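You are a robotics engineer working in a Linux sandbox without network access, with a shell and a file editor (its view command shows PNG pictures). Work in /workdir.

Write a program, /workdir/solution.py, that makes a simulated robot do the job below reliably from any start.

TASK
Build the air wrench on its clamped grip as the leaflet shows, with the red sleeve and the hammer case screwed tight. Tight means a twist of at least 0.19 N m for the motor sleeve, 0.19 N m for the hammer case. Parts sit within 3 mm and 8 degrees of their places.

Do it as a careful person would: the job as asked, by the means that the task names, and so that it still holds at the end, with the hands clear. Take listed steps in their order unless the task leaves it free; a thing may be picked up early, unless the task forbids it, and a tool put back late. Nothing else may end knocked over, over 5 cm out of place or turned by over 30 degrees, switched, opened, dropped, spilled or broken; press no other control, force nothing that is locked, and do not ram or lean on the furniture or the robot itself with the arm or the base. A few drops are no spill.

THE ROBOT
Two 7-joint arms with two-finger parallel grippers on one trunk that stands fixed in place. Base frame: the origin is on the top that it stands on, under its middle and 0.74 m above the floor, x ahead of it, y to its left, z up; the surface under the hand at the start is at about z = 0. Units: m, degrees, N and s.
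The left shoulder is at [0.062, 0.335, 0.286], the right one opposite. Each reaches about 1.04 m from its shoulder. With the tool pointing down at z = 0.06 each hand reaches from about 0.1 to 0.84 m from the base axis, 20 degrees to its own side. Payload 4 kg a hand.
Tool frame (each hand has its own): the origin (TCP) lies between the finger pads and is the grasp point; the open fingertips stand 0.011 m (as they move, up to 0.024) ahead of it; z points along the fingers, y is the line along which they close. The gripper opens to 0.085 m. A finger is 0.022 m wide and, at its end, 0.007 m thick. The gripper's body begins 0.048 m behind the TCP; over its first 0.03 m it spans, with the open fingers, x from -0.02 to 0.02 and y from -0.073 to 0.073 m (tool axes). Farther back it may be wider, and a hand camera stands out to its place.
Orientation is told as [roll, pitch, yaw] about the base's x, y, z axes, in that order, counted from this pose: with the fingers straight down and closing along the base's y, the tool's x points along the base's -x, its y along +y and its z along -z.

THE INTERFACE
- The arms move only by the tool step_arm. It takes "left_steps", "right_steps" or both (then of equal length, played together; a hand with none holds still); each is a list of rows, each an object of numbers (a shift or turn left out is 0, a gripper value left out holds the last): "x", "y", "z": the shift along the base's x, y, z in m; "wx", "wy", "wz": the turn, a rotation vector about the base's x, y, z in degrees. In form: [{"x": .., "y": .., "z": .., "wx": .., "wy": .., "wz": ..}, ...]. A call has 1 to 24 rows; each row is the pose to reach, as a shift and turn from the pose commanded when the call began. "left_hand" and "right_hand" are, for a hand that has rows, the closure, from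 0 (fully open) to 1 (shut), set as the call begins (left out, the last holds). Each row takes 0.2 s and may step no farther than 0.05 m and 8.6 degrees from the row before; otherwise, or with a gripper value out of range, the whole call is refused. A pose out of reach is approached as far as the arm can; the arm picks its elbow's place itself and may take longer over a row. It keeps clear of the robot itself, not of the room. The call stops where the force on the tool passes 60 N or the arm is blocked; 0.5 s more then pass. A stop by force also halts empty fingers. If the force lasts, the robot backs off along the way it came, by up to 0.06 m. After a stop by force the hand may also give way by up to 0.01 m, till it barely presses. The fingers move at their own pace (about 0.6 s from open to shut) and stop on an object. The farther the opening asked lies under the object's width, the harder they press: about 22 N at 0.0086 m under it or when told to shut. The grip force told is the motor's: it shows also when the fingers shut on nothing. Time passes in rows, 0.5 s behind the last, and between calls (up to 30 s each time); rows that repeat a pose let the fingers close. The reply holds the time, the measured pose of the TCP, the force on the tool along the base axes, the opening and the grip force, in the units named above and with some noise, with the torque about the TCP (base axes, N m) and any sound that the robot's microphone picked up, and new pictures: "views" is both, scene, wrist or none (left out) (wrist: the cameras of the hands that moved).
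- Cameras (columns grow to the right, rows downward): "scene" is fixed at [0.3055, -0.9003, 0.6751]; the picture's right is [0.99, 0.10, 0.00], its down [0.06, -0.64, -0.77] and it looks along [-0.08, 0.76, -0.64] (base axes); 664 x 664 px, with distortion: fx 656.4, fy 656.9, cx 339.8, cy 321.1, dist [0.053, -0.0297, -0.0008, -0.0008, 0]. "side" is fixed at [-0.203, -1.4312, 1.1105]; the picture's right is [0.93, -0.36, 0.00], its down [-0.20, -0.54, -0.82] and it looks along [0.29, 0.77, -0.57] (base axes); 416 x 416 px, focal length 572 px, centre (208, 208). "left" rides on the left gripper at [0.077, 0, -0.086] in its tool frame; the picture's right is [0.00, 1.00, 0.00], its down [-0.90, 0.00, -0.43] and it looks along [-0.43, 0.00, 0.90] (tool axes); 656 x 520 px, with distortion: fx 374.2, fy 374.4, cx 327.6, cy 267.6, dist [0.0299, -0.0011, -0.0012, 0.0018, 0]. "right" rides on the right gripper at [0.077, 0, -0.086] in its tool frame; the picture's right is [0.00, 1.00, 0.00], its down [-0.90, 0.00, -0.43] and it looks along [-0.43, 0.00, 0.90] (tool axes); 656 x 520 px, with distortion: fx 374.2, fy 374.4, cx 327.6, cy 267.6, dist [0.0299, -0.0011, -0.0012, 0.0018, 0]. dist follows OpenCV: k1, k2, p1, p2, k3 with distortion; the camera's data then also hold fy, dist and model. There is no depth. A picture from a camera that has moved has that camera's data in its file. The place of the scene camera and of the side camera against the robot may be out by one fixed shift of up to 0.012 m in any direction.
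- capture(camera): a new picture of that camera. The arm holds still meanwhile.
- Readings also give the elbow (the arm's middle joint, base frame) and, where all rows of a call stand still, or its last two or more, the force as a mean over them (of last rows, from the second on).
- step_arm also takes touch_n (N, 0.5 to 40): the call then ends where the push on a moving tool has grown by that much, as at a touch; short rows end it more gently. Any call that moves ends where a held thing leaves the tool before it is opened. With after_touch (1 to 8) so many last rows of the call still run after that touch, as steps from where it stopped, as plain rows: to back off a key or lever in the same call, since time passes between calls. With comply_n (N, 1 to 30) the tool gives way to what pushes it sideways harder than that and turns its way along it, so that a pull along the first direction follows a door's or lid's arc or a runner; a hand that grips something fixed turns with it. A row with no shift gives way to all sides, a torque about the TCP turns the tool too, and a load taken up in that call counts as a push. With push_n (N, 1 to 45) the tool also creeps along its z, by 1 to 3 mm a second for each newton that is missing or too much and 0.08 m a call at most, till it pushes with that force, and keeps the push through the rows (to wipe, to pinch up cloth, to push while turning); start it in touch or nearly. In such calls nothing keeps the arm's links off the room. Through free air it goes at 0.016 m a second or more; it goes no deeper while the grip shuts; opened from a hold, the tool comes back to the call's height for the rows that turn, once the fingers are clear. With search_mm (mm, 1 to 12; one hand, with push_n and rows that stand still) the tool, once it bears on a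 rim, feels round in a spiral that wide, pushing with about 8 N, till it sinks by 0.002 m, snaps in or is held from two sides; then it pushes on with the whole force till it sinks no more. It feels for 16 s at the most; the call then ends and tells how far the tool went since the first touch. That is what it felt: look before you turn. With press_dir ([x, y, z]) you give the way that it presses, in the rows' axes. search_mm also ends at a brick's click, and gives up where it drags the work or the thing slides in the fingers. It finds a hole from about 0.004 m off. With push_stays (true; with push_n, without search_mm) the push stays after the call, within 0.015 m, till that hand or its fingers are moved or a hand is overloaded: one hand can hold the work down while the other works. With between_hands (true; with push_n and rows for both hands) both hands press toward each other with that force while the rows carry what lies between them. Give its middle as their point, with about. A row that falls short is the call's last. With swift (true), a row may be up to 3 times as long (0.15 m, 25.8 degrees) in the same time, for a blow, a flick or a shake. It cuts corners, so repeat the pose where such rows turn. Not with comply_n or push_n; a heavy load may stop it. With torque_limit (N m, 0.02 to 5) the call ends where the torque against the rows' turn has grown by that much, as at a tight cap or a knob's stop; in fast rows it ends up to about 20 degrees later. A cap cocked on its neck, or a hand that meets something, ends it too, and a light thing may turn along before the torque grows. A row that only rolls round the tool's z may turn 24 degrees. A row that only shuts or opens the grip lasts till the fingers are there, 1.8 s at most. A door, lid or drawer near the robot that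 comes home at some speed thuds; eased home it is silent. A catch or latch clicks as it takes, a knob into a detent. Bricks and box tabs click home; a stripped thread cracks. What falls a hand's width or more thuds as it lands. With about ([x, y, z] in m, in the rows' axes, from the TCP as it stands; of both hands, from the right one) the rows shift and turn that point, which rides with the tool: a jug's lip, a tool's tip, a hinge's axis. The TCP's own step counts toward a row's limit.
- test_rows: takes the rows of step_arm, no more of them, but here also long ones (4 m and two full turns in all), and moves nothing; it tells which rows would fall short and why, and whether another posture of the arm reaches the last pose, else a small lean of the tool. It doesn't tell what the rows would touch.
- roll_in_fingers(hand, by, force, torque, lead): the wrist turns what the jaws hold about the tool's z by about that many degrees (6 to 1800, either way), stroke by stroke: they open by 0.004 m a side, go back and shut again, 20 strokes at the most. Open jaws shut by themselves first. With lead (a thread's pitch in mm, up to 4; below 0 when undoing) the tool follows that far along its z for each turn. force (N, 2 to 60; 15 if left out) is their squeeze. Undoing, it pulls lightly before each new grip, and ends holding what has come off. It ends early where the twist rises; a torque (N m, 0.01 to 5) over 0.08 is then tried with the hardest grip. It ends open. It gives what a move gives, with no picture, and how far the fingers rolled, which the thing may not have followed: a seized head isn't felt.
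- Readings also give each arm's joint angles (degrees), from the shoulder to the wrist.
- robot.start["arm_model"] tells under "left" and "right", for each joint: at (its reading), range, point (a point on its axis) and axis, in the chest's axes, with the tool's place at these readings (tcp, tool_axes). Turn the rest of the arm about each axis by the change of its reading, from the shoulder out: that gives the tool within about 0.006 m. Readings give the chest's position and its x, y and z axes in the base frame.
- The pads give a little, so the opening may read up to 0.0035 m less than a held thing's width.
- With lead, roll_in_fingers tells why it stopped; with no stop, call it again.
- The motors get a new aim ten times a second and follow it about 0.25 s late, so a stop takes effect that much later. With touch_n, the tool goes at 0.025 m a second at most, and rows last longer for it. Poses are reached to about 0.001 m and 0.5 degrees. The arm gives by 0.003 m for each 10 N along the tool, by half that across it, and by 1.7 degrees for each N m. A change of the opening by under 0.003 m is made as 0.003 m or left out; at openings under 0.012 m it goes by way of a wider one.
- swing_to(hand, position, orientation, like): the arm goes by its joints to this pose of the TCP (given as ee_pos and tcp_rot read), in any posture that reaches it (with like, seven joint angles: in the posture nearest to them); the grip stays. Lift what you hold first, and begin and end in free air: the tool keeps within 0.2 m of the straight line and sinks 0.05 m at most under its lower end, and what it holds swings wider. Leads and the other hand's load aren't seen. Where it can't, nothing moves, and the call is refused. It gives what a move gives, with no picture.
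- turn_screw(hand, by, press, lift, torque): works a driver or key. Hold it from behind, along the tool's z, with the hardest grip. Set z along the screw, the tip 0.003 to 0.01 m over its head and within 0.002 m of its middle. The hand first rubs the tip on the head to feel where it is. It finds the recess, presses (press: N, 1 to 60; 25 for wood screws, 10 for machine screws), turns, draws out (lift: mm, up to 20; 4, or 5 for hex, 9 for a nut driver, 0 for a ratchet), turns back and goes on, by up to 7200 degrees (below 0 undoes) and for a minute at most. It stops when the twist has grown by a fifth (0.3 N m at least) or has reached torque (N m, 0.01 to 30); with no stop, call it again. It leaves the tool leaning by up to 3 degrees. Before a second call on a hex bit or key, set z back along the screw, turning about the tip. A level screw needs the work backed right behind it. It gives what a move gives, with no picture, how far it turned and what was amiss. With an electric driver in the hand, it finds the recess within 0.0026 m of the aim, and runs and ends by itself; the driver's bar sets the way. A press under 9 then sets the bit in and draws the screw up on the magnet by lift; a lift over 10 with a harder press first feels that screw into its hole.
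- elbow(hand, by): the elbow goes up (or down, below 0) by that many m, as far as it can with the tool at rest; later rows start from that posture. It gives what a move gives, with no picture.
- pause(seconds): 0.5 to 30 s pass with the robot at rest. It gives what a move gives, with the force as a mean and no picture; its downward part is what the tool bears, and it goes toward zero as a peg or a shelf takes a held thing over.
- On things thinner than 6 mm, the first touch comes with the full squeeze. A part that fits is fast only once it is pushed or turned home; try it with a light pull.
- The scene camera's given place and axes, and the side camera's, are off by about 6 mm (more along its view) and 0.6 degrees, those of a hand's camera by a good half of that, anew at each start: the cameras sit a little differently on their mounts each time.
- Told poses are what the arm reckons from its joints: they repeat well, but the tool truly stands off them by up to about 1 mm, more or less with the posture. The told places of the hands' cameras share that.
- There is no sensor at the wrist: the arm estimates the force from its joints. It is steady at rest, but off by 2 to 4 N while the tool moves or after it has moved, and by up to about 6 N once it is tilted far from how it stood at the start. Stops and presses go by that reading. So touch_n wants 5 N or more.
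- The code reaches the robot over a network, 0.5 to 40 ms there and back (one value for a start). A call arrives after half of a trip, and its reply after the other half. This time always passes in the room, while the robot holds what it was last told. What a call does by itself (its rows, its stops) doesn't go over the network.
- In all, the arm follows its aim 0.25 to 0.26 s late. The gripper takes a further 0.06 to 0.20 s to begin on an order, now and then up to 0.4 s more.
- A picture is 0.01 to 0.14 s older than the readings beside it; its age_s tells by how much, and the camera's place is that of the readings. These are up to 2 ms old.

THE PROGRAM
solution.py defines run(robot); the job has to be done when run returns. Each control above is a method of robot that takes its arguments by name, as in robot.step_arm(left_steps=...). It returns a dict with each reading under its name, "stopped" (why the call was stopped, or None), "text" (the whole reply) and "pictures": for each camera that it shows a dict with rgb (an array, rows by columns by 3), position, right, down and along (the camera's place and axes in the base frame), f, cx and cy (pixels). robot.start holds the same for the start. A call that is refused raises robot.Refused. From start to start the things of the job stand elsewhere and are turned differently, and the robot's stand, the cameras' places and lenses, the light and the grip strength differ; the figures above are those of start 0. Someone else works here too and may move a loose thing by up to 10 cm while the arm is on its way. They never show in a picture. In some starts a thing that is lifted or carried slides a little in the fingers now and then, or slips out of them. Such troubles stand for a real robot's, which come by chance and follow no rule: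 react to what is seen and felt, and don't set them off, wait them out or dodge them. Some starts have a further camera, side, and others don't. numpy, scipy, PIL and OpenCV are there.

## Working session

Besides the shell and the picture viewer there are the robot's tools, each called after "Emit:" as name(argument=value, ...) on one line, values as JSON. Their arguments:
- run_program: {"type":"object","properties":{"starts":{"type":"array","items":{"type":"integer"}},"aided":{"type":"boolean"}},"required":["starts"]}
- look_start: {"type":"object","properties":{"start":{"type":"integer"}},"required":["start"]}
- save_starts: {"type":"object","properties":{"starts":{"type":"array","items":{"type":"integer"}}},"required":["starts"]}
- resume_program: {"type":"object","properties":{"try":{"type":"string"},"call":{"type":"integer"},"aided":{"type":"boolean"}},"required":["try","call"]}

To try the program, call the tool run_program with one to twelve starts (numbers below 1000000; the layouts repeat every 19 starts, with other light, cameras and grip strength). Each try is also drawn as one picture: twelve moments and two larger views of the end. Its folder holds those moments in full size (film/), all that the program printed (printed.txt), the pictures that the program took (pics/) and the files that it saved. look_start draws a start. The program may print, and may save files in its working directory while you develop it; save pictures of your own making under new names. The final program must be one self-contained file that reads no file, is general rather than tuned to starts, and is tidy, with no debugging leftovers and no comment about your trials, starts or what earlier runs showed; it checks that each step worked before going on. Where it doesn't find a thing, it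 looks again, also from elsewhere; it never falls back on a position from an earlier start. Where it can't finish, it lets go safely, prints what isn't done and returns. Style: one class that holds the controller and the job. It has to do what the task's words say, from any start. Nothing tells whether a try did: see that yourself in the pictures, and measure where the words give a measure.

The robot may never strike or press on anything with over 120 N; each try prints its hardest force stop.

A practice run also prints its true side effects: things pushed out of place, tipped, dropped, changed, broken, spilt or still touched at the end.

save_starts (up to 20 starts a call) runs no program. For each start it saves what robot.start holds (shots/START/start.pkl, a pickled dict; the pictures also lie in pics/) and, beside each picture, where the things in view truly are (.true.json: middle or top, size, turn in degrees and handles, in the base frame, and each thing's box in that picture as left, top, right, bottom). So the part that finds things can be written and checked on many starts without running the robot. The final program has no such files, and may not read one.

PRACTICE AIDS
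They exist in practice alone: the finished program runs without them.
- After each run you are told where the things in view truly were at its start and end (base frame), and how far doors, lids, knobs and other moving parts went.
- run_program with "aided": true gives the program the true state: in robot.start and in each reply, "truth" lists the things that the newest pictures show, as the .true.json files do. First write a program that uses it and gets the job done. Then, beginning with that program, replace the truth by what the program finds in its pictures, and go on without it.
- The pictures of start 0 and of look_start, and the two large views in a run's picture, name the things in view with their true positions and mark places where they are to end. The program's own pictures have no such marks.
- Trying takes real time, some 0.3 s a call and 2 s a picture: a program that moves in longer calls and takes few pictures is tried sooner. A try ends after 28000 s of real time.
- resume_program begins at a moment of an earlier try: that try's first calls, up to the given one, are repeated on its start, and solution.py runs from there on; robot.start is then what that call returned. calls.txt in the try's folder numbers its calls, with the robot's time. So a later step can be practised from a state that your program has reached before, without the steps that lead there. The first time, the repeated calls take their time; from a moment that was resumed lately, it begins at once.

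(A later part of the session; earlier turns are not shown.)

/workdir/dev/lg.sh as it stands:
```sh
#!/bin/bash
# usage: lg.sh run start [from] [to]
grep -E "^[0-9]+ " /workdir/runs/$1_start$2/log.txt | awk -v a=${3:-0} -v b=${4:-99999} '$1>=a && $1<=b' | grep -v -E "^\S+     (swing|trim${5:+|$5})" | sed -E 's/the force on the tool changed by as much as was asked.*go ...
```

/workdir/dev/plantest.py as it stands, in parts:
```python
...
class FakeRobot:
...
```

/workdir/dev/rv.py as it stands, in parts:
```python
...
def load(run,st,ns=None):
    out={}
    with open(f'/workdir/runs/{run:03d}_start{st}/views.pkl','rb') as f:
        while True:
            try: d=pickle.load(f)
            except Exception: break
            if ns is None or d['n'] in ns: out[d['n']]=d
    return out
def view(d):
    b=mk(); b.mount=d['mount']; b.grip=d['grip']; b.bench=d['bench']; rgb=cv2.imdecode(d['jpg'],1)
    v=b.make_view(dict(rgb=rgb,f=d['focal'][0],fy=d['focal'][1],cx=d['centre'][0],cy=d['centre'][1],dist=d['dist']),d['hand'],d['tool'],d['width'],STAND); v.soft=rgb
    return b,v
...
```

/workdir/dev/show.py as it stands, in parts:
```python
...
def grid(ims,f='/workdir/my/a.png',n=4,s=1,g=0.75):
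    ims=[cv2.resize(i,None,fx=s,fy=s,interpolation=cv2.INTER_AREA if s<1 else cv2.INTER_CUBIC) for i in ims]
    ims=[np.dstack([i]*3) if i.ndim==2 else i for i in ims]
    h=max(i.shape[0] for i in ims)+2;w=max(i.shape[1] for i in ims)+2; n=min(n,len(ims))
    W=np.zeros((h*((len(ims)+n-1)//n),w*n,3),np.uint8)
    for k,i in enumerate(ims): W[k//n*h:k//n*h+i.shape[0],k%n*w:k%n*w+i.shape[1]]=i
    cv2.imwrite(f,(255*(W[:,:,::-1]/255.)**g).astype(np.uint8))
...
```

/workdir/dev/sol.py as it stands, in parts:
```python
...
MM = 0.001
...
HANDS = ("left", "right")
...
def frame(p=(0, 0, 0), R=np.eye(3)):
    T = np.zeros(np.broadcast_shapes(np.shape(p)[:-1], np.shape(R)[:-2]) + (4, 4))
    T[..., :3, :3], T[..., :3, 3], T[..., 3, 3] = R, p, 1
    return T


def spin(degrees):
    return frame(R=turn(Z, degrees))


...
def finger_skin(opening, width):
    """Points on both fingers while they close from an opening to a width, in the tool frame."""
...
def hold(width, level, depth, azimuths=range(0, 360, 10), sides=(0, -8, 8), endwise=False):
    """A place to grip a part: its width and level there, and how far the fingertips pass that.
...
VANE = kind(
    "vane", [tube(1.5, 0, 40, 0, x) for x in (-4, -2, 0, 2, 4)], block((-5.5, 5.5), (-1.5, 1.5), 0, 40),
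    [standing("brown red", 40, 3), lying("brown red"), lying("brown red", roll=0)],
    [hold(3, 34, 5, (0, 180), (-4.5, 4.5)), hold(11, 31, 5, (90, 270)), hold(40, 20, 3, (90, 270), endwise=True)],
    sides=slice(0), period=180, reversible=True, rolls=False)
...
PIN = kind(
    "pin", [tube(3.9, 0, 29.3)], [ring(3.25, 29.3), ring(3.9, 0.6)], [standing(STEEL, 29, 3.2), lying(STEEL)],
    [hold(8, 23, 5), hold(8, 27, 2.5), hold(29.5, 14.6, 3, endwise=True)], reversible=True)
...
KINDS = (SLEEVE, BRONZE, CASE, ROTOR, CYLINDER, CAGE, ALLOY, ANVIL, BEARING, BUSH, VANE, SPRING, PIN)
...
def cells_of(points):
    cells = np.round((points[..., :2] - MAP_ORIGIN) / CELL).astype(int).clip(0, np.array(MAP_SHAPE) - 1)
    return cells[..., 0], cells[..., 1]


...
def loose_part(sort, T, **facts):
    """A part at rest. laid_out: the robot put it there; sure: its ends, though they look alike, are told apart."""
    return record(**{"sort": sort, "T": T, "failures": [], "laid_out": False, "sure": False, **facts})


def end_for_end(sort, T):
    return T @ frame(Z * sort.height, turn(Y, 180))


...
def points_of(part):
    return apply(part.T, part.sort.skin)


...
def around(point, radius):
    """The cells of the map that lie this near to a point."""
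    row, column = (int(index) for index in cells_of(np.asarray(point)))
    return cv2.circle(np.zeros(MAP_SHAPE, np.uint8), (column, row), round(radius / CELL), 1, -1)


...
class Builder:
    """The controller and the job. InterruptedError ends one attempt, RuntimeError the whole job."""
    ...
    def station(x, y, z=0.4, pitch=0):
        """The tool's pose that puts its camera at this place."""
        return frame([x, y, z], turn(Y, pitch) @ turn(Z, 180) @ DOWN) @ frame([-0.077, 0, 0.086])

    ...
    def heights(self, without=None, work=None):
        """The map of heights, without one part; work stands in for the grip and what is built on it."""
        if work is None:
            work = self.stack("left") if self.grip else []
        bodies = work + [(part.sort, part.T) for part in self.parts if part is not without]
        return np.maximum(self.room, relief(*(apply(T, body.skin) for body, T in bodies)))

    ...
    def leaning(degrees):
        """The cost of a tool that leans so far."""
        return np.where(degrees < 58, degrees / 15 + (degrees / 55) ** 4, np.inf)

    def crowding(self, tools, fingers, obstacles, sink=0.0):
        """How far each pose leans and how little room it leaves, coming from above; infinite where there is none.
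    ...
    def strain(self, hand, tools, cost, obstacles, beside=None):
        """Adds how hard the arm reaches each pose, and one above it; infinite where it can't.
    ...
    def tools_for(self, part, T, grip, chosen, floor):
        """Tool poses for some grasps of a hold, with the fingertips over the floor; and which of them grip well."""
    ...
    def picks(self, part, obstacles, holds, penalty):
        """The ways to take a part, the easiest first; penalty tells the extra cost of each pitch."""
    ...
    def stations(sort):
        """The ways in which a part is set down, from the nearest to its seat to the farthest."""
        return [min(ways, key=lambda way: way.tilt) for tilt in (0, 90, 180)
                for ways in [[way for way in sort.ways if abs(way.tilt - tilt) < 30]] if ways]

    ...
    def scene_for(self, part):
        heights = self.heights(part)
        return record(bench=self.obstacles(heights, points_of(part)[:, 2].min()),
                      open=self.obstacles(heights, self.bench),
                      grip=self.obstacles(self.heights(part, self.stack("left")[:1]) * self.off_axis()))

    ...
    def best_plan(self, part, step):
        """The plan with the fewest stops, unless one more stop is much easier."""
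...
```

```bash
cd /workdir/dev; cat rv.py; cat seek2.py | head -50; grep -n "FOUND vane 0.45" -B3 ../runs/018_start1017/log.txt
```

```text
from dimfit import *
KN={k.name:k for k in KINDS}
def load(run,st,ns=None):
    out={}
    with open(f'/workdir/runs/{run:03d}_start{st}/views.pkl','rb') as f:
        while True:
            try: d=pickle.load(f)
            except Exception: break
            if ns is None or d['n'] in ns: out[d['n']]=d
    return out
def view(d):
    b=mk(); b.mount=d['mount']; b.grip=d['grip']; b.bench=d['bench']; rgb=cv2.imdecode(d['jpg'],1)
    v=b.make_view(dict(rgb=rgb,f=d['focal'][0],fy=d['focal'][1],cx=d['centre'][0],cy=d['centre'][1],dist=d['dist']),d['hand'],d['tool'],d['width'],STAND); v.soft=rgb
    return b,v
def part(d,name,near=None):
    c=[p for p in d['parts'] if p[0]==name]; return min(c,key=lambda p:norm(p[2][:3,3]-d['tool'][:3,3]))
if __name__=='__main__':
    run,st=int(sys.argv[1]),int(sys.argv[2]); ns=list(map(int,sys.argv[3:])); D=load(run,st,ns)
    grid([view(D[n])[1].soft for n in ns],n=3 if len(ns)!=4 else 2,s=1 if len(ns)<5 else .8)
def seen_views(run,st,name,key='seen'):
    L=open(f'/workdir/runs/{run:03d}_start{st}/log.txt').read().split('\n'); ns=[int(L[k-1].split()[-1]) for k,l in enumerate(L) if f'  {key} {name}' in l]
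    return list(load(run,st,ns).values())
def bake(d):
    b,v=view(d); v.tool0=v.tool; v.tool=v.tool@d['mount'][d['hand']]@inv(N0); return v
from seektest import *
def test(run,st,t0=0,t1=1e9):
    b,V,D=stock(run,st); S=[s for s in seeks(run,st) if s[3] and t0<=s[0]<=t1]; D=load(run,st,sum((s[3] for s in S),[])); stocked=list(b.parts)
    for t,names,spot,ns in S:
        d=D[ns[-1]]
        for s,(n,seat) in zip(b.steps,d['stack']+[(None,None)]*20):
            s.done=n is not None
            if s.done: s.seat=seat
        b.parts=[loose_part(KN[n],T) for n,_,T in d['parts']]; W=[mview(b,D[n]) for n in ns]; t_=time.time(); n0=len(b.parts); b.verify(W,spot); known=list(b.parts); w=[k.name for k in b.wanted()]
        b.find_parts(W,around(spot,.19),True); o=f'{st} t{t} n{ns[0]} {time.time()-t_:.0f}s {w} gone{n0-len(known)}'
        for p in b.parts[len(known):]:
            c=[x for x in d['truth'] or [] if NM.get(x['name'])==p.sort.name]; o+=' | %s %s t%.0f s%.2f m%.2f'%(p.sort.name[:5],np.round(middle_of(p)*1e3).astype(int),math.degrees(math.acos(min(1,abs(p.T[2,2])))),p.score,p.merit)
            if c: x=min(c,key=lambda x:norm(middle_of(p)-x['centre'])); o+=' err %.0f t%d'%(norm(middle_of(p)-x['centre'])*1e3,x['tilt'])
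        print(o,flush=True)
if __name__=='__main__':
    for a in sys.argv[2:]: test(int(sys.argv[1]),*map(int,a.split(':')))
301-609     look 72
302-618     swing right 149.10 8.30 [65.3 48.7 1.1 51.3 -0.9 80.0 -79.4] 1.10
303-618     look 73
304:618   FOUND vane 0.45 0.8532067 [323.8 237.8 0.9] 90.00
```

```bash
cd /workdir/dev; cat > state.py <<'E'
from posetest import *
import rv
KN={k.name:k for k in KINDS}
def at(run,st,n):
    """builder as it stood at look n"""
    D=rv.load(run,st,[15,n]); d=D[n]; b=Builder(FakeRobot(0)); b.log=lambda *a:None
    b.room,b.wood=D[15]['room']; b.mount=d['mount']; b.grip=d['grip']
    places=[y for y in (0.5,0.44,0.38,0.32) if (b.room*around([0.3,y],0.17)).max()<0.95]; b.rest['left']=b.station(0.4,max(places,default=0.26))
    for s,(nm,seat) in zip(b.steps,d['stack']): s.done=True; s.seat=seat
    b.parts=[loose_part(KN[nm],T) for nm,_,T in d['parts']]; return b,d
def lying_at(sort,x,y,heading,way=1,z=-.0006):
    return loose_part(sort,frame([x*MM,y*MM,z])@spin(heading)@sort.ways[way].T)
def showmap(b,c,r=60,extra=()):
    i,j=cells_of(np.array(c)*MM); H=b.heights()[i-r:i+r,j-r:j+r]; im=cv2.applyColorMap((np.sqrt(H/.1).clip(0,1)*255).astype(np.uint8),cv2.COLORMAP_JET)
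    cv2.imwrite('/workdir/my/a.png',cv2.resize(im[::-1,::-1],None,fx=6,fy=6,interpolation=cv2.INTER_NEAREST))
E
cat > t.py <<'E'
from state import *
b,d=at(18,1017,73); p=lying_at(VANE,323.8,237.8,2); b.parts.append(p); showmap(b,(324,238,0)); sc=b.scene_for(p)
for to in b.stations(VANE):
    P=b.picks(p,sc.bench,VANE.holds,lambda pitch:b.leaning(abs(pitch-to.tilt)))
    print(to.tilt,len(P),[(k.hand[0],k.hold.width,k.grasp.tolist(),round(float(k.cost),1)) for k in P[:8]])
for T in (p.T,end_for_end(VANE,p.T)):
  for g in VANE.holds:
    ch=np.flatnonzero((T[2,:3]@g.R[...,2].T<-0.54)&(abs(T[2,:3]@g.R[...,1].T)<0.52))
    if not len(ch): continue
    tools,sound=b.tools_for(p,T,g,ch,points_of(p)[:,2].min()); c=b.crowding(tools,finger_skin(g.width+.0045,g.width),sc.bench)
    print(g.width,[(g.grasps[k].tolist()[1:],bool(s),round(float(x),1),[round(float(b.strain(h,t[None],np.zeros(1),sc.bench)[0]),1) for h in HANDS]) for k,s,x,t in zip(ch,sound,c,tools) if abs(g.grasps[k][1]) in(45,90,65) and g.grasps[k][2]==0])
E
python3 t.py; python3 rv.py 18 1017 71 72 73; cp ../my/a.png ../my/b.png; python3 t.py >/dev/null
```

```text
0 0 []
90 33 [('r', 0.011, [270.0, -90.0, 0.0], 1.6), ('r', 0.011, [90.0, 90.0, 0.0], 1.8), ('r', 0.011, [270.0, -90.0, -8.0], 2.9), ('r', 0.011, [90.0, 90.0, 8.0], 3.1), ('r', 0.011, [270.0, -90.0, 8.0], 3.3), ('l', 0.011, [270.0, -90.0, 0.0], 3.4), ('r', 0.011, [90.0, 90.0, -8.0], 3.5), ('l', 0.011, [90.0, 90.0, 0.0], 4.4)]
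0.011 [([45.0, 0.0], True, inf, [inf, inf]), ([65.0, 0.0], False, inf, [0.0, 1.3]), ([90.0, 0.0], True, inf, [1.4, 0.2]), ([-90.0, 0.0], True, inf, [2.9, 0.4]), ([-65.0, 0.0], False, inf, [inf, 1.6]), ([-45.0, 0.0], True, inf, [inf, inf])]
0.011 [([45.0, 0.0], True, 6.7, [inf, inf]), ([65.0, 0.0], False, 2.0, [inf, 2.3]), ([90.0, 0.0], True, 0.0, [3.0, 0.4]), ([-90.0, 0.0], True, -0.0, [2.0, 0.2]), ([-65.0, 0.0], False, 1.4, [inf, 2.3]), ([-45.0, 0.0], True, 5.6, [inf, inf])]
```

View /workdir/my/b.png

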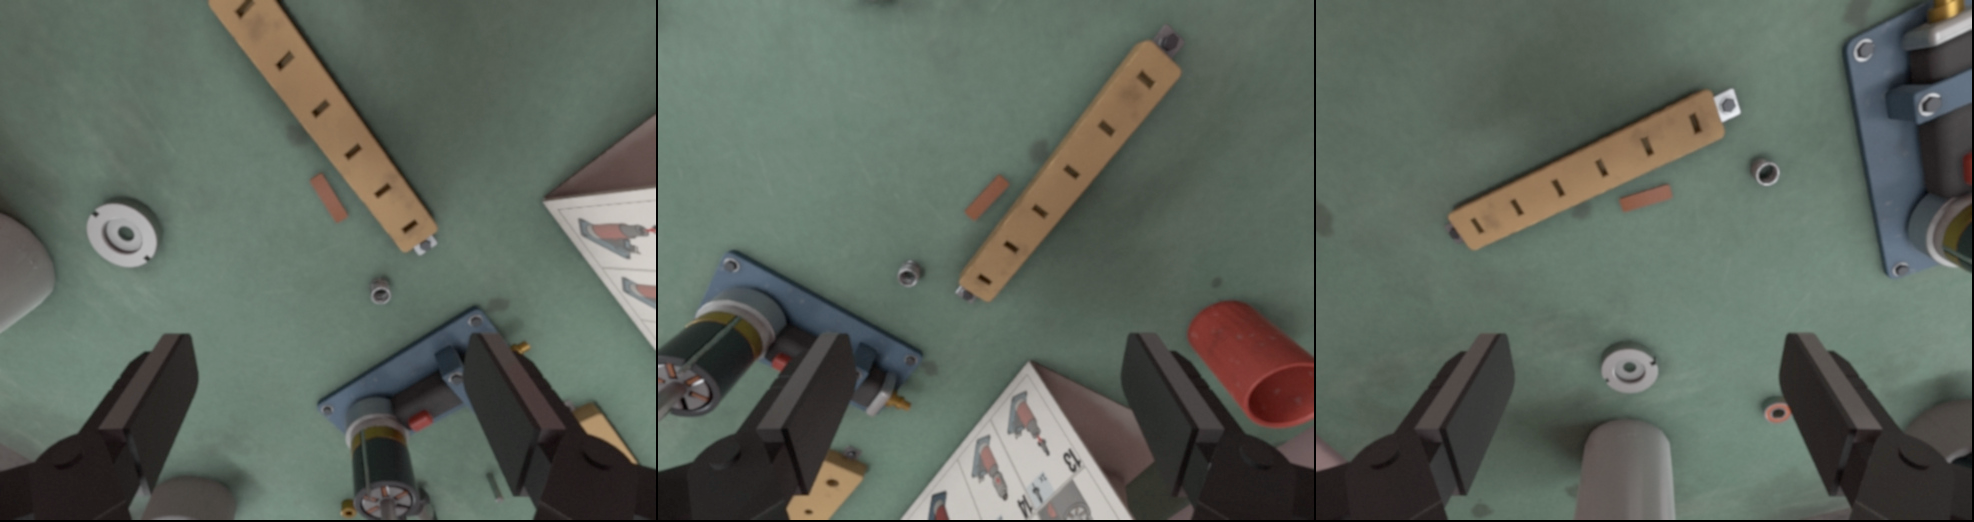

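View /workdir/my/a.png

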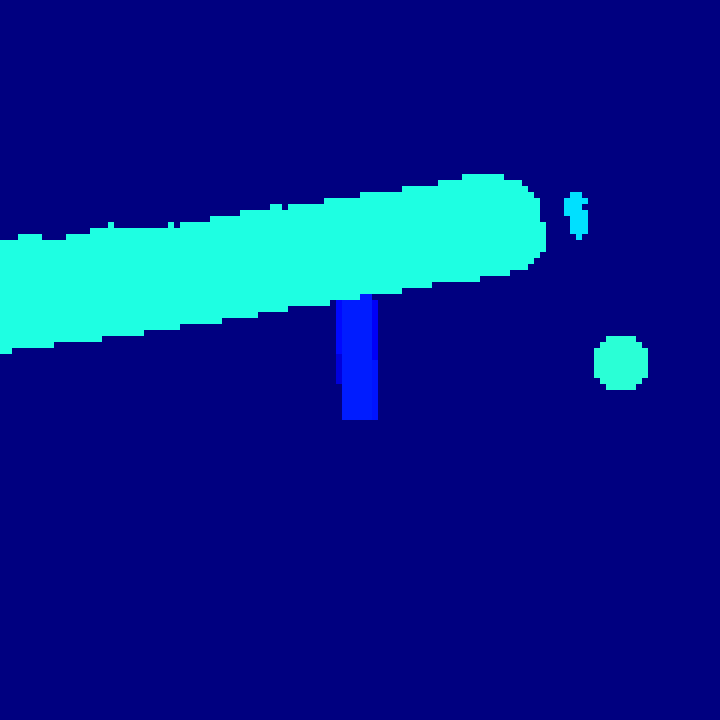

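```bash
cd /workdir/dev; sed -i 's/237.8,2)/237.8,94)/' t.py; cat >> t.py <<'E'
t0=time.time(); print(b.best_plan(p,b.steps[9]),time.time()-t0)
E
python3 t.py | cut -c1-700
```

```text
0 0 []
90 0 []
0.011 [([45.0, 0.0], True, inf, [0.6, inf]), ([65.0, 0.0], False, inf, [1.2, inf]), ([90.0, 0.0], True, inf, [2.1, 0.1]), ([-90.0, 0.0], True, inf, [2.0, 1.4]), ([-65.0, 0.0], False, inf, [inf, inf]), ([-45.0, 0.0], True, inf, [inf, inf])]
0.011 [([45.0, 0.0], True, inf, [0.1, 0.9]), ([65.0, 0.0], False, inf, [0.1, 0.7]), ([90.0, 0.0], True, inf, [1.7, 1.3]), ([-90.0, 0.0], True, inf, [1.9, 0.1]), ([-65.0, 0.0], False, inf, [1.6, 0.5]), ([-45.0, 0.0], True, inf, [2.0, 0.3])]
None 0.10837602615356445
```

```bash
cd /workdir; f(){ dev/lg.sh 018 $1 $2 $3 look | grep -v "wider\|sight\|held\| at \| in \|check\|SEEK" | cut -c1-130; }; t=$(grep "can't be reached" runs/018_start1028/log.txt | head -1 | cut -d' ' -f1); f 1028 $((t-30)) $((t+420)); echo; echo 1007;  t=$(grep "come up" runs/018_start1007/log.txt | head -1 | cut -d' ' -f1); f 1007 $((t-70)) $((t+700))
```

```text
707   shut 3.30 [1.3 -0.0 1.4] [-2.0 1.0 -0.3]
711 DRILL vane
713 LOST vane 0.00 [401.7 338.4 173.5]
732   FOUND vane 0.46 0.8678026 [383.7 319.1 0.9] 90.00
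732 MISHAP the vane can't be reached
755   FOUND vane 0.46 0.8615232 [383.8 319.4 0.9] 90.00
755 PICK cage 0.00 [312.6 -63.4 21.2] left 44.00 [170.0 0.0] 0.01 57.00 [460.0 340.0 21.2]
766   seen cage 0.44 [0.1 -0.6] [0.0 0.0 0.2]
772   shut 43.70 [0.2 -0.0 -0.5] [0.4 0.2 0.9]
786   down True [0.3 0.1 0.1] [-1.9 -0.1 -2.0]
788 PICK bush 0.00 [299.9 122.6 5.4] right 18.00 [240.0 0.0] 0.31 31.00 [240.0 160.0 5.4]
799   seen bush 0.46 [-0.5 0.1] 
804   shut 18.10 [0.4 0.6 0.3] [-2.2 -0.6 -0.6]
814   down True [0.1 0.6 -0.1] [-0.9 0.1 0.9]
816 MISHAP the vane can't be reached
840   FOUND vane 0.31 0.7201005 [383.9 321.5 7.3] 59.47
840 MISHAP the vane can't be reached
874   FOUND vane 0.30 0.72569215 [384.2 322.7 10.3] 51.95
874 MISHAP the vane can't be reached
907   FOUND vane 0.29 0.6646095 [384.6 313.2 13.7] 39.65
907 PICK vane 39.65 [384.6 313.2 13.7] left 11.00 [270.0 -35.0] 12.21 24.00 [320.0 -80.0 19.4]
932   seen vane 0.36 [-0.0 0.5] [0.0 -0.0 3.5]
936   shut 0.00 [-0.2 -0.1 -0.0] [-0.1 0.5 0.4]
936 MISHAP the vane is not between the fingers
959   FOUND vane 0.27 0.67112285 [385.0 310.7 18.0] 30.04
959 PICK vane 30.04 [385.0 310.7 18.0] left 3.00 [0.0 0.0 4.5] 8.34 16.00 None
982   seen vane 0.10 [0.0 -1.4] [0.0 -0.0 -6.3]
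982 MISHAP the vane is not where it was
1002   FOUND vane 0.22 0.6671981 [385.0 324.0 19.5] 12.26
1002 PICK vane 12.26 [385.0 324.0 19.5] left 3.00 [180.0 0.0 4.5] 3.80 16.00 None
1021   seen vane 0.05 [-0.3 -3.6] [-0.0 -0.0 10.3]
1021 MISHAP the vane is not where it was
1040   FOUND vane 0.24 0.62847143 [385.3 310.5 19.3] 11.09
1040 PICK vane 11.09 [385.3 310.5 19.3] left 3.00 [0.0 0.0 4.5] 3.44 16.00 None
1062   seen vane 0.06 [1.0 2.8] [-0.0 -0.0 -1.2]
1062 MISHAP the vane is not where it was
1081   FOUND vane 0.23 0.6753363 [385.1 322.3 19.5] 10.19
1081 PICK vane 10.19 [385.1 322.3 19.5] left 3.00 [180.0 0.0 4.5] 3.29 16.00 None
1099   seen vane 0.07 [-1.1 4.5] [0.0 -0.0 7.9]
1099 MISHAP the vane is not where it was
1149   FOUND vane 0.33 0.82686293 [373.2 316.1 5.2] 70.66
1149 MISHAP the vane can't be reached

1007
460 LOST vane 0.00 [297.2 52.7 75.9]
479   FOUND vane 0.53 0.75480354 [340.2 53.2 0.9] 90.00
479   FOUND vane 0.24 0.3780528 [379.0 192.8 17.4] 90.00
479 PICK vane 90.00 [379.0 192.8 17.4] right 11.00 [270.0 -50.0] 11.54 24.00 [300.0 100.0 19.4]
520   seen vane 0.26 [3.8 -1.4] 
524   shut 9.90 [3.2 0.4 -2.3] [-1.8 -3.0 0.9]
529 MISHAP the vane doesn't come up
551 PICK vane 90.00 [340.2 53.2 0.9] right 11.00 [270.0 -50.0] 11.91 24.00 [300.0 100.0 19.4]
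579   seen vane 0.55 [1.2 -0.5] [-0.0 -0.0 0.1]
587   shut 10.60 [0.8 -0.1 0.6] [-0.6 -1.0 6.4]
603   down True [0.5 0.2 0.1] [-0.2 -1.3 1.2]
605 PICK vane 0.00 [300.0 100.0 19.4] right 3.00 [0.0 0.0 -4.5] 0.93 16.00 None
611   seen vane 0.54 [0.8 -1.6] [-0.0 0.0 -0.6]
614   shut 3.00 [-0.1 0.2 0.2] [0.3 0.1 0.1]
679 PICK vane 0.00 [396.1 237.6 19.4] left 3.00 [180.0 0.0 4.5] 1.02 16.00 None
699   seen vane 0.07 [-3.3 0.6] [0.0 0.0 0.1]
699 MISHAP the vane is not where it was
720   FOUND vane 0.24 0.35724923 [400.9 234.6 21.2] 23.49
720 PICK vane 23.49 [400.9 234.6 21.2] left 3.00 [0.0 0.0 4.5] 4.94 16.00 None
737   seen vane 0.40 [-0.2 0.6] [-0.0 -0.0 0.1]
740   shut 0.00 [0.2 -0.3 -0.3] [1.8 -0.8 -1.6]
740 MISHAP the vane is not between the fingers
792   FOUND vane 0.25 0.34698212 [403.9 234.3 19.7] 11.46
792 PICK vane 11.46 [403.9 234.3 19.7] left 3.00 [0.0 0.0 4.5] 3.17 16.00 None
813   seen vane 0.37 [-3.5 0.9] [-0.0 -0.0 -5.7]
816   shut 0.00 [0.4 -0.7 -0.0] [1.0 -0.4 -1.3]
816 MISHAP the vane is not between the fingers
1001   DETOUR
1198   FOUND vane 0.23 0.30565703 [313.4 -121.1 113.8] 0.00
1198 PICK vane 0.00 [313.4 -121.1 113.8] left 3.00 [180.0 15.0 4.5] 7.84 16.00 [260.0 40.0 19.4]
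```

```bash
cd /workdir; f(){ dev/lg.sh 018 $1 $2 $3 look | grep -v "wider\|sight\|held\| at \| in \|check\|SEEK" | cut -c1-130; }; t=$(grep "can't be reached" runs/018_start1000/log.txt | head -1 | cut -d' ' -f1); f 1000 $((t-30)) $((t+380)); echo; echo 1033;  t=$(grep "pin is not where" runs/018_start1033/log.txt | head -1 | cut -d' ' -f1); f 1033 $((t-30)) $((t+520)) | head -70
```

```text
1166   shut 7.90 [-0.2 0.5 0.1] [1.1 1.9 0.2]
1168 REFUSED it found no way there; nothing moved [-8.9 27.9 1.6 128.3 -62.4 41.1 -37.8] [33.0 58.8 0.0 78.8 -47.8 80.0 142.4]
1171 LOST pin 0.00 [436.9 121.1 94.1]
1191   FOUND pin 0.37 0.7364307 [513.3 186.9 3.3] 90.00
1191 MISHAP the pin can't be reached
1213   FOUND pin 0.33 0.6914053 [513.2 186.0 3.3] 90.00
1213 PICK spring 0.00 [314.8 235.1 8.4] right 16.60 [250.0 0.0] 0.31 29.60 [300.0 -40.0 8.4]
1235   seen spring 0.34 [-1.2 0.7] 
1239   shut 16.70 [0.1 -0.5 -0.3] [-3.0 2.1 0.1]
1252   down True [-0.0 0.2 -0.1] [-1.7 2.6 0.9]
1254 MISHAP the pin can't be reached
1277   FOUND pin 0.25 0.67069006 [521.4 188.5 13.1] 27.10
1277 MISHAP the pin can't be reached
1306   FOUND pin 0.26 0.64297557 [514.4 185.6 6.8] 69.97
1306 MISHAP the pin can't be reached
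1333   FOUND pin 0.24 0.65229976 [521.1 188.8 13.0] 25.91
1333 MISHAP the pin can't be reached
1362   FOUND pin 0.23 0.66562265 [521.5 188.1 13.9] 11.49
1362 MISHAP the pin can't be reached
1419   FOUND pin 0.32 0.5460101 [513.6 411.3 11.9] 42.73
1419 PICK pin 42.73 [513.6 411.3 11.9] left 8.00 [260.0 -105.0 -8.0] 16.11 16.00 [240.0 -120.0 3.3]
1438   seen pin 0.05 [0.6 3.6] [0.0 0.0 0.6]
1438 MISHAP the pin is not where it was
1517   FOUND pin 0.32 0.5451699 [514.0 411.9 12.2] 42.14
1517 PICK pin 42.14 [514.0 411.9 12.2] left 8.00 [140.0 50.0 -8.0] 16.92 21.00 [240.0 -180.0 14.0]
1537   seen pin 0.13 [-0.6 1.4] [0.0 0.0 -8.9]
1537 MISHAP the pin is not where it was

1033
940 PICK pin 0.00 [182.3 -47.2 14.0] left 8.00 [90.0 0.0] 0.37 21.00 None
955   seen pin 0.17 [-0.1 0.6] 
955 MISHAP the pin is not where it was
975   FOUND pin 0.40 0.96438175 [181.9 -47.2 14.0] 0.00
975 PICK pin 0.00 [181.9 -47.2 14.0] left 8.00 [90.0 0.0] 0.07 21.00 None
986   seen pin 0.16 [0.4 0.6] 
986 MISHAP the pin is not where it was
1006 PICK pin 90.00 [194.4 42.9 3.3] left 8.00 [260.0 -90.0 -8.0] 14.92 16.00 [160.0 -120.0 3.3]
1026   seen pin 0.41 [0.1 0.2] [-0.0 -0.0 -0.1]
1032   shut 7.90 [-0.3 -0.2 -0.9] [0.1 0.5 1.4]
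1034 DRILL pin
1036 LOST pin 0.00 [204.7 61.1 78.1]
1058   FOUND pin 0.41 0.8382115 [195.2 60.4 3.3] 90.00
1058 PICK pin 90.00 [195.2 60.4 3.3] right 8.00 [90.0 65.0] 15.01 21.00 [340.0 -100.0 3.3]
1087   seen pin 0.34 [0.9 0.1] [-0.0 0.0 -0.7]
1093   shut 7.90 [-0.4 -0.5 0.3] [-0.1 -0.8 0.7]
1106   down True [-0.3 -0.2 -0.3] [-0.5 0.4 0.7]
1108 PICK pin 90.00 [340.0 -100.0 3.3] left 8.00 [270.0 -50.0] 11.39 21.00 [280.0 160.0 14.0]
1120   seen pin 0.23 [0.3 -1.8] [-0.0 0.0 -1.0]
1127   shut 7.90 [-0.1 0.4 -0.4] [-1.2 0.7 8.1]
1145   down True [0.3 -0.0 0.9] [-0.2 -1.0 1.5]
1147 PICK pin 0.00 [280.0 160.0 14.0] right 8.00 [310.0 0.0] 0.32 21.00 None
1158   seen pin 0.45 [1.6 0.4] 
1161   shut 7.90 [-0.2 0.4 0.2] [1.9 -0.7 0.2]
1192 PICK pin 90.00 [261.4 36.3 157.1] right 8.00 [270.0 -45.0] 11.02 21.00 [340.0 -100.0 14.0]
1210   seen pin 0.21 [-0.1 -1.1] [0.0 -0.0 0.8]
1215   shut 0.00 [1.0 0.2 0.3] [2.6 -1.4 8.3]
1215 MISHAP the pin is not between the fingers
1270   FOUND pin 0.25 0.43504563 [380.3 57.9 21.0] 0.00
1270 MISHAP the pin can't be reached
1303   FOUND pin 0.30 0.7590102 [268.3 37.8 157.1] 90.00
1303 PICK pin 90.00 [268.3 37.8 157.1] right 8.00 [270.0 -45.0] 10.96 21.00 [340.0 -100.0 14.0]
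1326   seen pin 0.15 [1.6 -3.0] [-0.0 0.0 2.3]
1326 MISHAP the pin is not where it was
1411   FOUND pin 0.25 0.33135727 [176.6 -44.5 13.7] 24.20
1411 PICK pin 24.20 [176.6 -44.5 13.7] right 8.00 [140.0 0.0] 5.44 21.00 None
1429   seen pin 0.31 [-1.4 -4.4] [0.0 -0.0 18.1]
1429 MISHAP the pin has moved
1431 PICK pin 24.20 [175.7 -47.1 13.7] left 8.00 [300.0 0.0 8.0] 5.99 21.00 None
1443   seen pin 0.11 [1.0 1.8] [0.0 -0.0 -0.6]
1443 MISHAP the pin is not where it was
```

```bash
cd /workdir/dev; L(){ awk -v a=$2 -v b=$3 '$1>=a && $1<=b && $2=="look"{printf "%s ",$3}' ../runs/018_start$1/log.txt; echo; }; L 1000 1172 1191; L 1033 950 986; L 1007 461 524;  L 1007 680 740; ../dev/lg.sh 018 1007 330 480 look | grep -v "wider\|sight\|held\| at \| in \|check" | cut -c1-130; ../dev/lg.sh 018 1033 1443 1600 look | cut -c1-200 | head -14
```

```text
129 130 131 
101 102 103 104 105 
60 61 62 63 
79 80 81 82 83 
332   shut 3.00 [-0.1 -0.2 -0.3] [0.0 -3.4 0.4]
335 DRILL vane
337 LOST vane 0.00 [382.3 231.5 156.8]
340 SEEK ['vane'] [382.3 231.5]
356 PICK vane 0.00 [396.2 179.8 22.4] left 3.00 [0.0 0.0 -4.5] 1.03 16.00 None
370   seen vane 0.45 [-0.3 1.0] [0.0 0.0 1.3]
376   shut 3.00 [-0.2 -0.3 -0.1] [0.6 1.2 -1.0]
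392 PICK vane 0.00 [401.4 144.9 22.4] left 3.00 [0.0 0.0 -4.5] 1.32 16.00 None
399   seen vane 0.46 [-0.4 1.7] [0.0 0.0 0.8]
403   shut 3.00 [-0.5 -0.5 0.1] [2.7 -0.3 -0.2]
417 PICK vane 0.00 [406.6 111.3 22.4] left 3.00 [0.0 0.0 -4.5] 1.13 16.00 None
421   seen vane 0.44 [0.2 0.8] [0.0 0.0 1.4]
426   shut 3.00 [0.1 0.5 0.4] [1.3 -1.4 0.4]
442 PICK vane 90.00 [294.5 57.6 0.9] left 11.00 [90.0 45.0] 11.92 24.00 [320.0 0.0 19.4]
450   seen vane 0.55 [0.6 1.6] [0.0 -0.0 0.5]
455   shut 10.60 [0.2 0.0 0.1] [1.4 -1.6 1.4]
458 DRILL vane
460 LOST vane 0.00 [297.2 52.7 75.9]
463 SEEK ['vane', 'vane'] [297.2 52.7]
479   FOUND vane 0.53 0.75480354 [340.2 53.2 0.9] 90.00
479   FOUND vane 0.24 0.3780528 [379.0 192.8 17.4] 90.00
479 PICK vane 90.00 [379.0 192.8 17.4] right 11.00 [270.0 -50.0] 11.54 24.00 [300.0 100.0 19.4]
1443   seen pin 0.11 [1.0 1.8] [0.0 -0.0 -0.6]
1443   wider pin 0.01 [16.4 -9.0] [-0.0 0.0 -9.0]
1443   wider pin 0.12 [0.9 1.8] 
1443 MISHAP the pin is not where it was
1445 SEEK ['pin'] [175.7 -47.1]
1468 SEEK ['pin'] [140.0 -90.0]
1499   FOUND pin 0.31 0.65734476 [-14.5 -45.3 13.9] 12.77
1499 MISHAP the pin can't be reached
1511 SEEK ['pin'] [-14.5 -45.3]
1518   DETOUR
1525   UNCLEAR right [343.0 -84.4 504.0] [-66.3 -45.3 193.2] 0
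1525 REFUSED it found no way there; nothing moved [39.7 11.1 -1.7 57.3 0.6 111.4 -41.1] [126.0 15.0 0.0 114.5 14.0 60.2 46.0]
1528 REFUSED it found no way there; nothing moved [80.1 13.3 -4.6 85.7 8.2 85.9 1.3] [126.0 15.0 0.0 114.5 14.0 60.2 46.0]
1528 REFUSED it found no way there; nothing moved [80.1 13.3 -4.6 85.7 8.2 85.9 1.3] [103.0 14.2 -2.3 100.1 11.1 73.0 23.7]
```

```bash
cd /workdir/dev; python3 - <<'E'
from rv import *
ims=[]
for st,ns in ((1000,(130,)),(1033,(101,105)),(1007,(63,80,83))):
    D=load(18,st,ns); ims+=[view(D[n])[1].soft for n in ns]
grid(ims,n=3,s=1)
E
```

```text
(no output)
```

View /workdir/my/a.png

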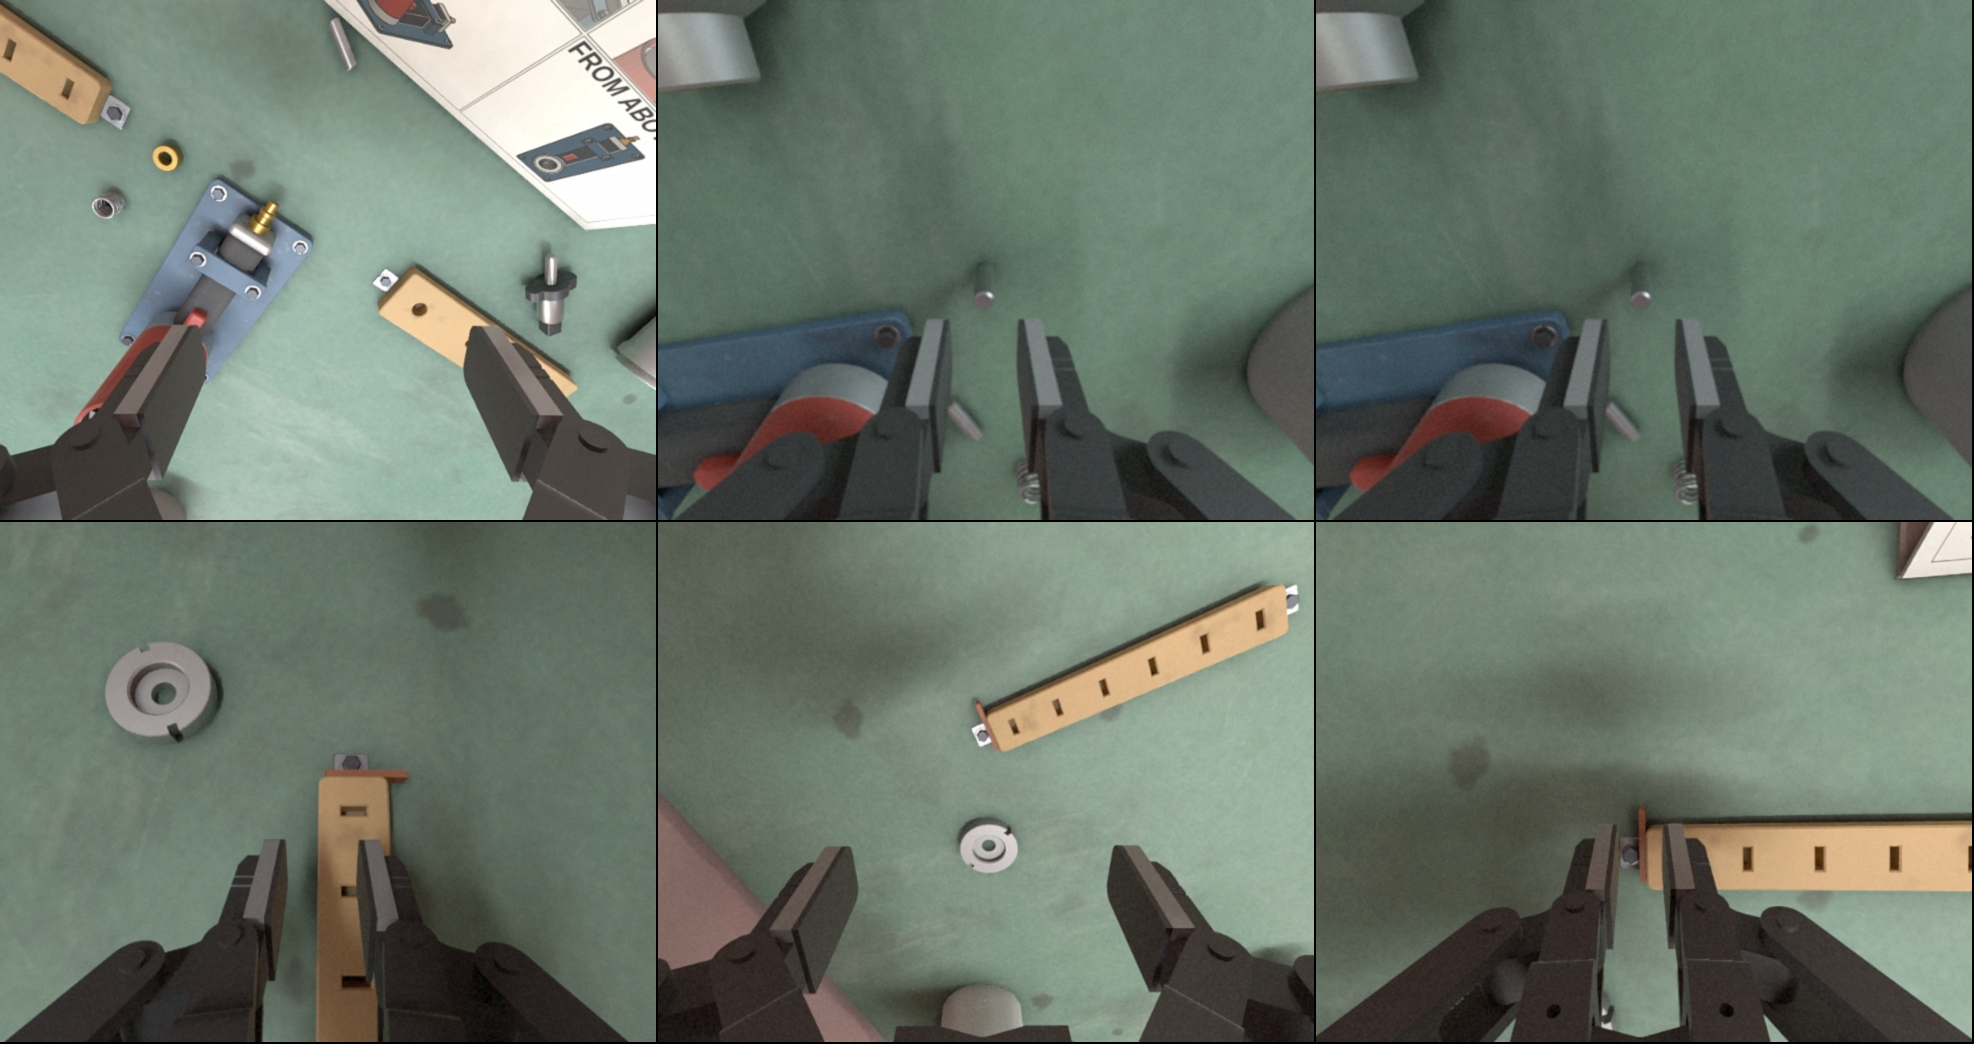

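```bash
cd /workdir/dev; cat > t.py <<'E'
from state import *
b,d=at(18,1000,131); tr=[t for t in d['truth'] if 'pin' in t['name']]; print(tr)
p=lying_at(PIN,513.3,186.9,71); b.parts.append(p); showmap(b,(513,187,0)); sc=b.scene_for(p)
i,j=cells_of(np.array([.513,.187])); print(np.round(b.room[i-6:i+30:2,j-10:j+11:2]*1e3).astype(int))
E
python3 t.py | cut -c1-700
```

```text
[{'name': 'hammer pin', 'centre': [0.255, 0.111, 0.139], 'size': [0.008, 0.008, 0.029], 'yaw': -19.0, 'tilt': 0, 'foot_top_z': [0.124, 0.153]}, {'name': 'hammer pin', 'centre': [0.512, 0.186, 0.004], 'size': [0.008, 0.008, 0.029], 'yaw': -19.0, 'tilt': 90, 'foot_top_z': [-0.001, 0.009]}]
[[  0   0   0   0   0   0   0   0   0   0   0]
 [  0   0   0   0   0   0   0   0   0   0   0]
 [  0   0   0   0   0   0   0   0   0   0   0]
 [  0   0   0   0   0   0   0   0   0   0   0]
 [  0   0   0   0   0   0   0   0   0   0   0]
 [  0   0   0   0   0   0   0   0   0   0   0]
 [  0   0   0   0  41  41  41  44  44  44  48]
 [ 44  44  44  44  48  48  48  52  52  52  55]
 [ 52  52  52  52  55  55  55  59  59  59  62]
 [ 59  59  59  59  62  62  62  66  66  66  70]
 [ 66  66  66  66  70  70  70  73  73  73  77]
 [ 73  73  73  73  77  77  77  80  80  80  84]
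 [ 80  80  80  80  84  84  84  88  88  88  91]
 [ 88  88  88  88  91  91  91  95  95  95  98]
 [ 95  95  95  95  98  98  98 102 102 102 106]
 [102 102 102 102 106 106 106 109 109 109 113]
 [109 109 109 109 113 113 113 116 116 116 120]
 [116 116 116 116 120 120 120 124 124 124 127]]
```

View /workdir/my/a.png

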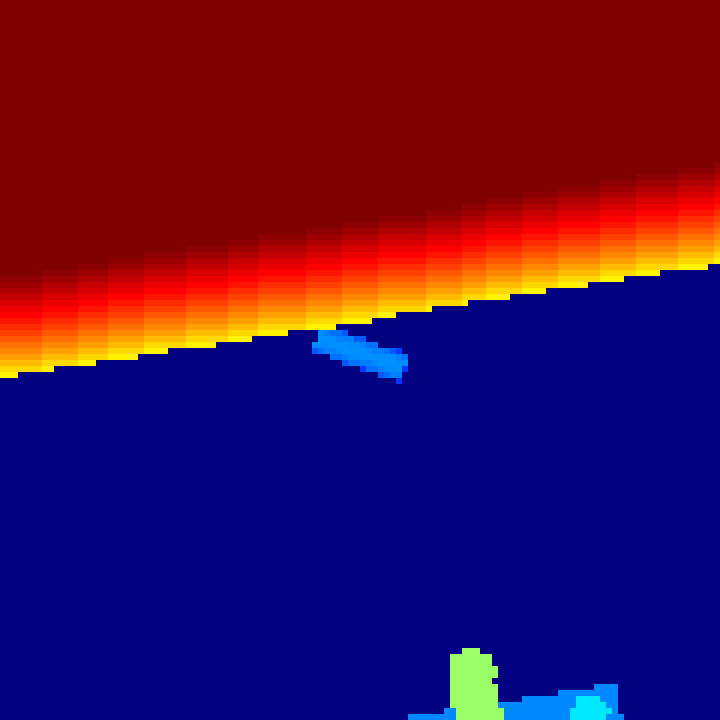

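```bash
cd /workdir; for s in 1000 1005 1028 1031 900001; do echo == $s; grep -n -B7 -A3 "MISHAP.*\(held up\|awry\|no way\)" runs/018_start$s/log.txt | grep -v "trim\|chest\|elbow\|allow a turn" | cut -d- -f2- | cut -c1-210 | head -32; done
```

```text
== 1000
2086   wider pin 0.30 [3.8 -5.8 0.0] [0.0 0.0 11.6]
2088   at [-0.4 -0.3 0.2] False False
2090   shut 2.90 [-0.2 -3.6 1.0] [-0.9 -1.2 7.9]
2090 MISHAP the pin is not between the fingers
2090 FAILED the pin is not between the fingers
2090 STOP left stopped in row 3 (left hand): the held thing left the tool; the commanded pose is now the  [-0.5 -0.0 -13.6] [347.6 498.0 80.6] 
924:2090 MISHAP the left arm was held up
2097     swing left 67.00 4.10 [-33.9 1.2 -0.8 104.0 -0.1 74.6 33.0] 1.02
== 1005
614 REFUSED it found no way there; nothing moved [-31.8 1.9 4.7 97.7 -0.5 80.5 36.4] [70.7 61.4 0.0 25.9 -0.0 92.7 -61.7]
618     swing right 50.70 3.10 [18.9 31.9 1.2 61.5 0.4 86.8 -13.2] 1.15
618 REFUSED it found no way there; nothing moved [18.9 31.9 1.2 61.5 0.4 86.8 -13.2] [70.7 61.4 0.0 25.9 -0.0 92.7 -61.7]
620     swing right 25.60 2.10 [44.5 46.8 -0.3 43.4 0.7 89.9 -37.7] 0.90
620 REFUSED it found no way there; nothing moved [44.5 46.8 -0.3 43.4 0.7 89.9 -37.7] [70.7 61.4 0.0 25.9 -0.0 92.7 -61.7]
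622     swing right 13.00 2.10 [57.5 54.2 -0.2 34.2 0.4 91.7 -49.9] 0.44
622 REFUSED it found no way there; nothing moved [57.5 54.2 -0.2 34.2 0.4 91.7 -49.9] [70.7 61.4 0.0 25.9 -0.0 92.7 -61.7]
297:622 MISHAP the right arm finds no way
625 PICK vane 0.00 [290.0 315.9 22.4] right 3.00 [180.0 0.0 -4.5] 11.40 16.00 None
634     swing right 167.70 9.20 [69.4 64.7 -1.9 37.0 1.8 78.4 118.3] 1.90
635     look 68
-
right_gripper_width: 0.0501
right_finger_force: 0.0
right_joint angles: [-27.3, 2.6, 9.2, 102.7, -0.4, 74.7, 36.8]
468:915 MISHAP the left arm was held up
917 SEEK ['sleeve'] [215.4 -143.4 0.0]
922     swing left 97.00 5.70 [71.6 30.9 -0.1 85.0 0.0 64.3 3.3] 0.28
924     look 99
== 1028
right_wrist_torque: [-0.04, 0.08, -0.01]
right_gripper_width: 0.0389
right_finger_force: 0.1
right_joint angles: [-28.2, 2.6, 8.4, 102.7, -0.5, 74.7, 36.9]
806:2380 MISHAP the left arm was held up
2380 FAILED the left arm was held up
2382     swing left 17.00 1.70 [-37.3 1.3 -4.2 104.1 0.0 74.4 33.2] 4.40
== 1031
== 900001
237     look 27
237   DETOUR
249     swing right 146.50 7.20 [-37.0 1.5 -1.1 92.7 0.1 85.9 36.0] 1.12
250     swing right 11.10 1.30 [-36.6 3.0 -0.7 102.3 0.1 74.8 36.0] 0.72
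250   sight 0.73 [0.7 -0.2 0.9] [0.0 0.0 0.0]
250   held 0.11 2
250   SLID 0.43 [-0.4 -0.1 -0.8] [-0.2 -37.4 -0.7]
115:250 MISHAP the bronze plate sits awry in the fingers
257     swing left 85.10 4.70 [-30.4 11.0 2.3 101.1 -39.0 50.4 72.8] 2.30
260     look 28
260   held 0.39 1
-
351 REFUSED it found no way there; nothing moved [-23.4 0.4 9.8 77.3 0.0 102.1 33.0] [119.2 38.0 0.0 115.7 73.9 46.4 -144.4]
356     swing left 89.40 5.20 [46.9 19.2 3.4 96.6 37.4 74.6 -56.4] 1.50
356 REFUSED it found no way there; nothing moved [46.9 19.2 3.4 96.6 37.4 74.6 -56.4] [119.2 38.0 0.0 115.7 73.9 46.4 -144.4]
359     swing left 43.90 3.00 [82.0 28.7 0.4 105.8 55.7 61.1 -100.3] 1.30
359 REFUSED it found no way there; nothing moved [82.0 28.7 0.4 105.8 55.7 61.1 -100.3] [119.2 38.0 0.0 115.7 73.9 46.4 -144.4]
361     swing left 22.30 1.80 [99.6 33.6 -1.3 110.5 65.2 54.8 -122.6] 1.50
361 REFUSED it found no way there; nothing moved [99.6 33.6 -1.3 110.5 65.2 54.8 -122.6] [119.2 38.0 0.0 115.7 73.9 46.4 -144.4]
167:361 MISHAP the left arm finds no way
364 PICK rotor 90.00 [36.2 -158.7 18.3] left 38.00 [300.0 -90.0 0.0] 12.04 51.00 [500.0 440.0 18.3]
371     swing left 101.20 7.20 [79.2 29.5 -2.9 113.5 -33.0 26.3 -14.7] 2.90
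372     look 37
```

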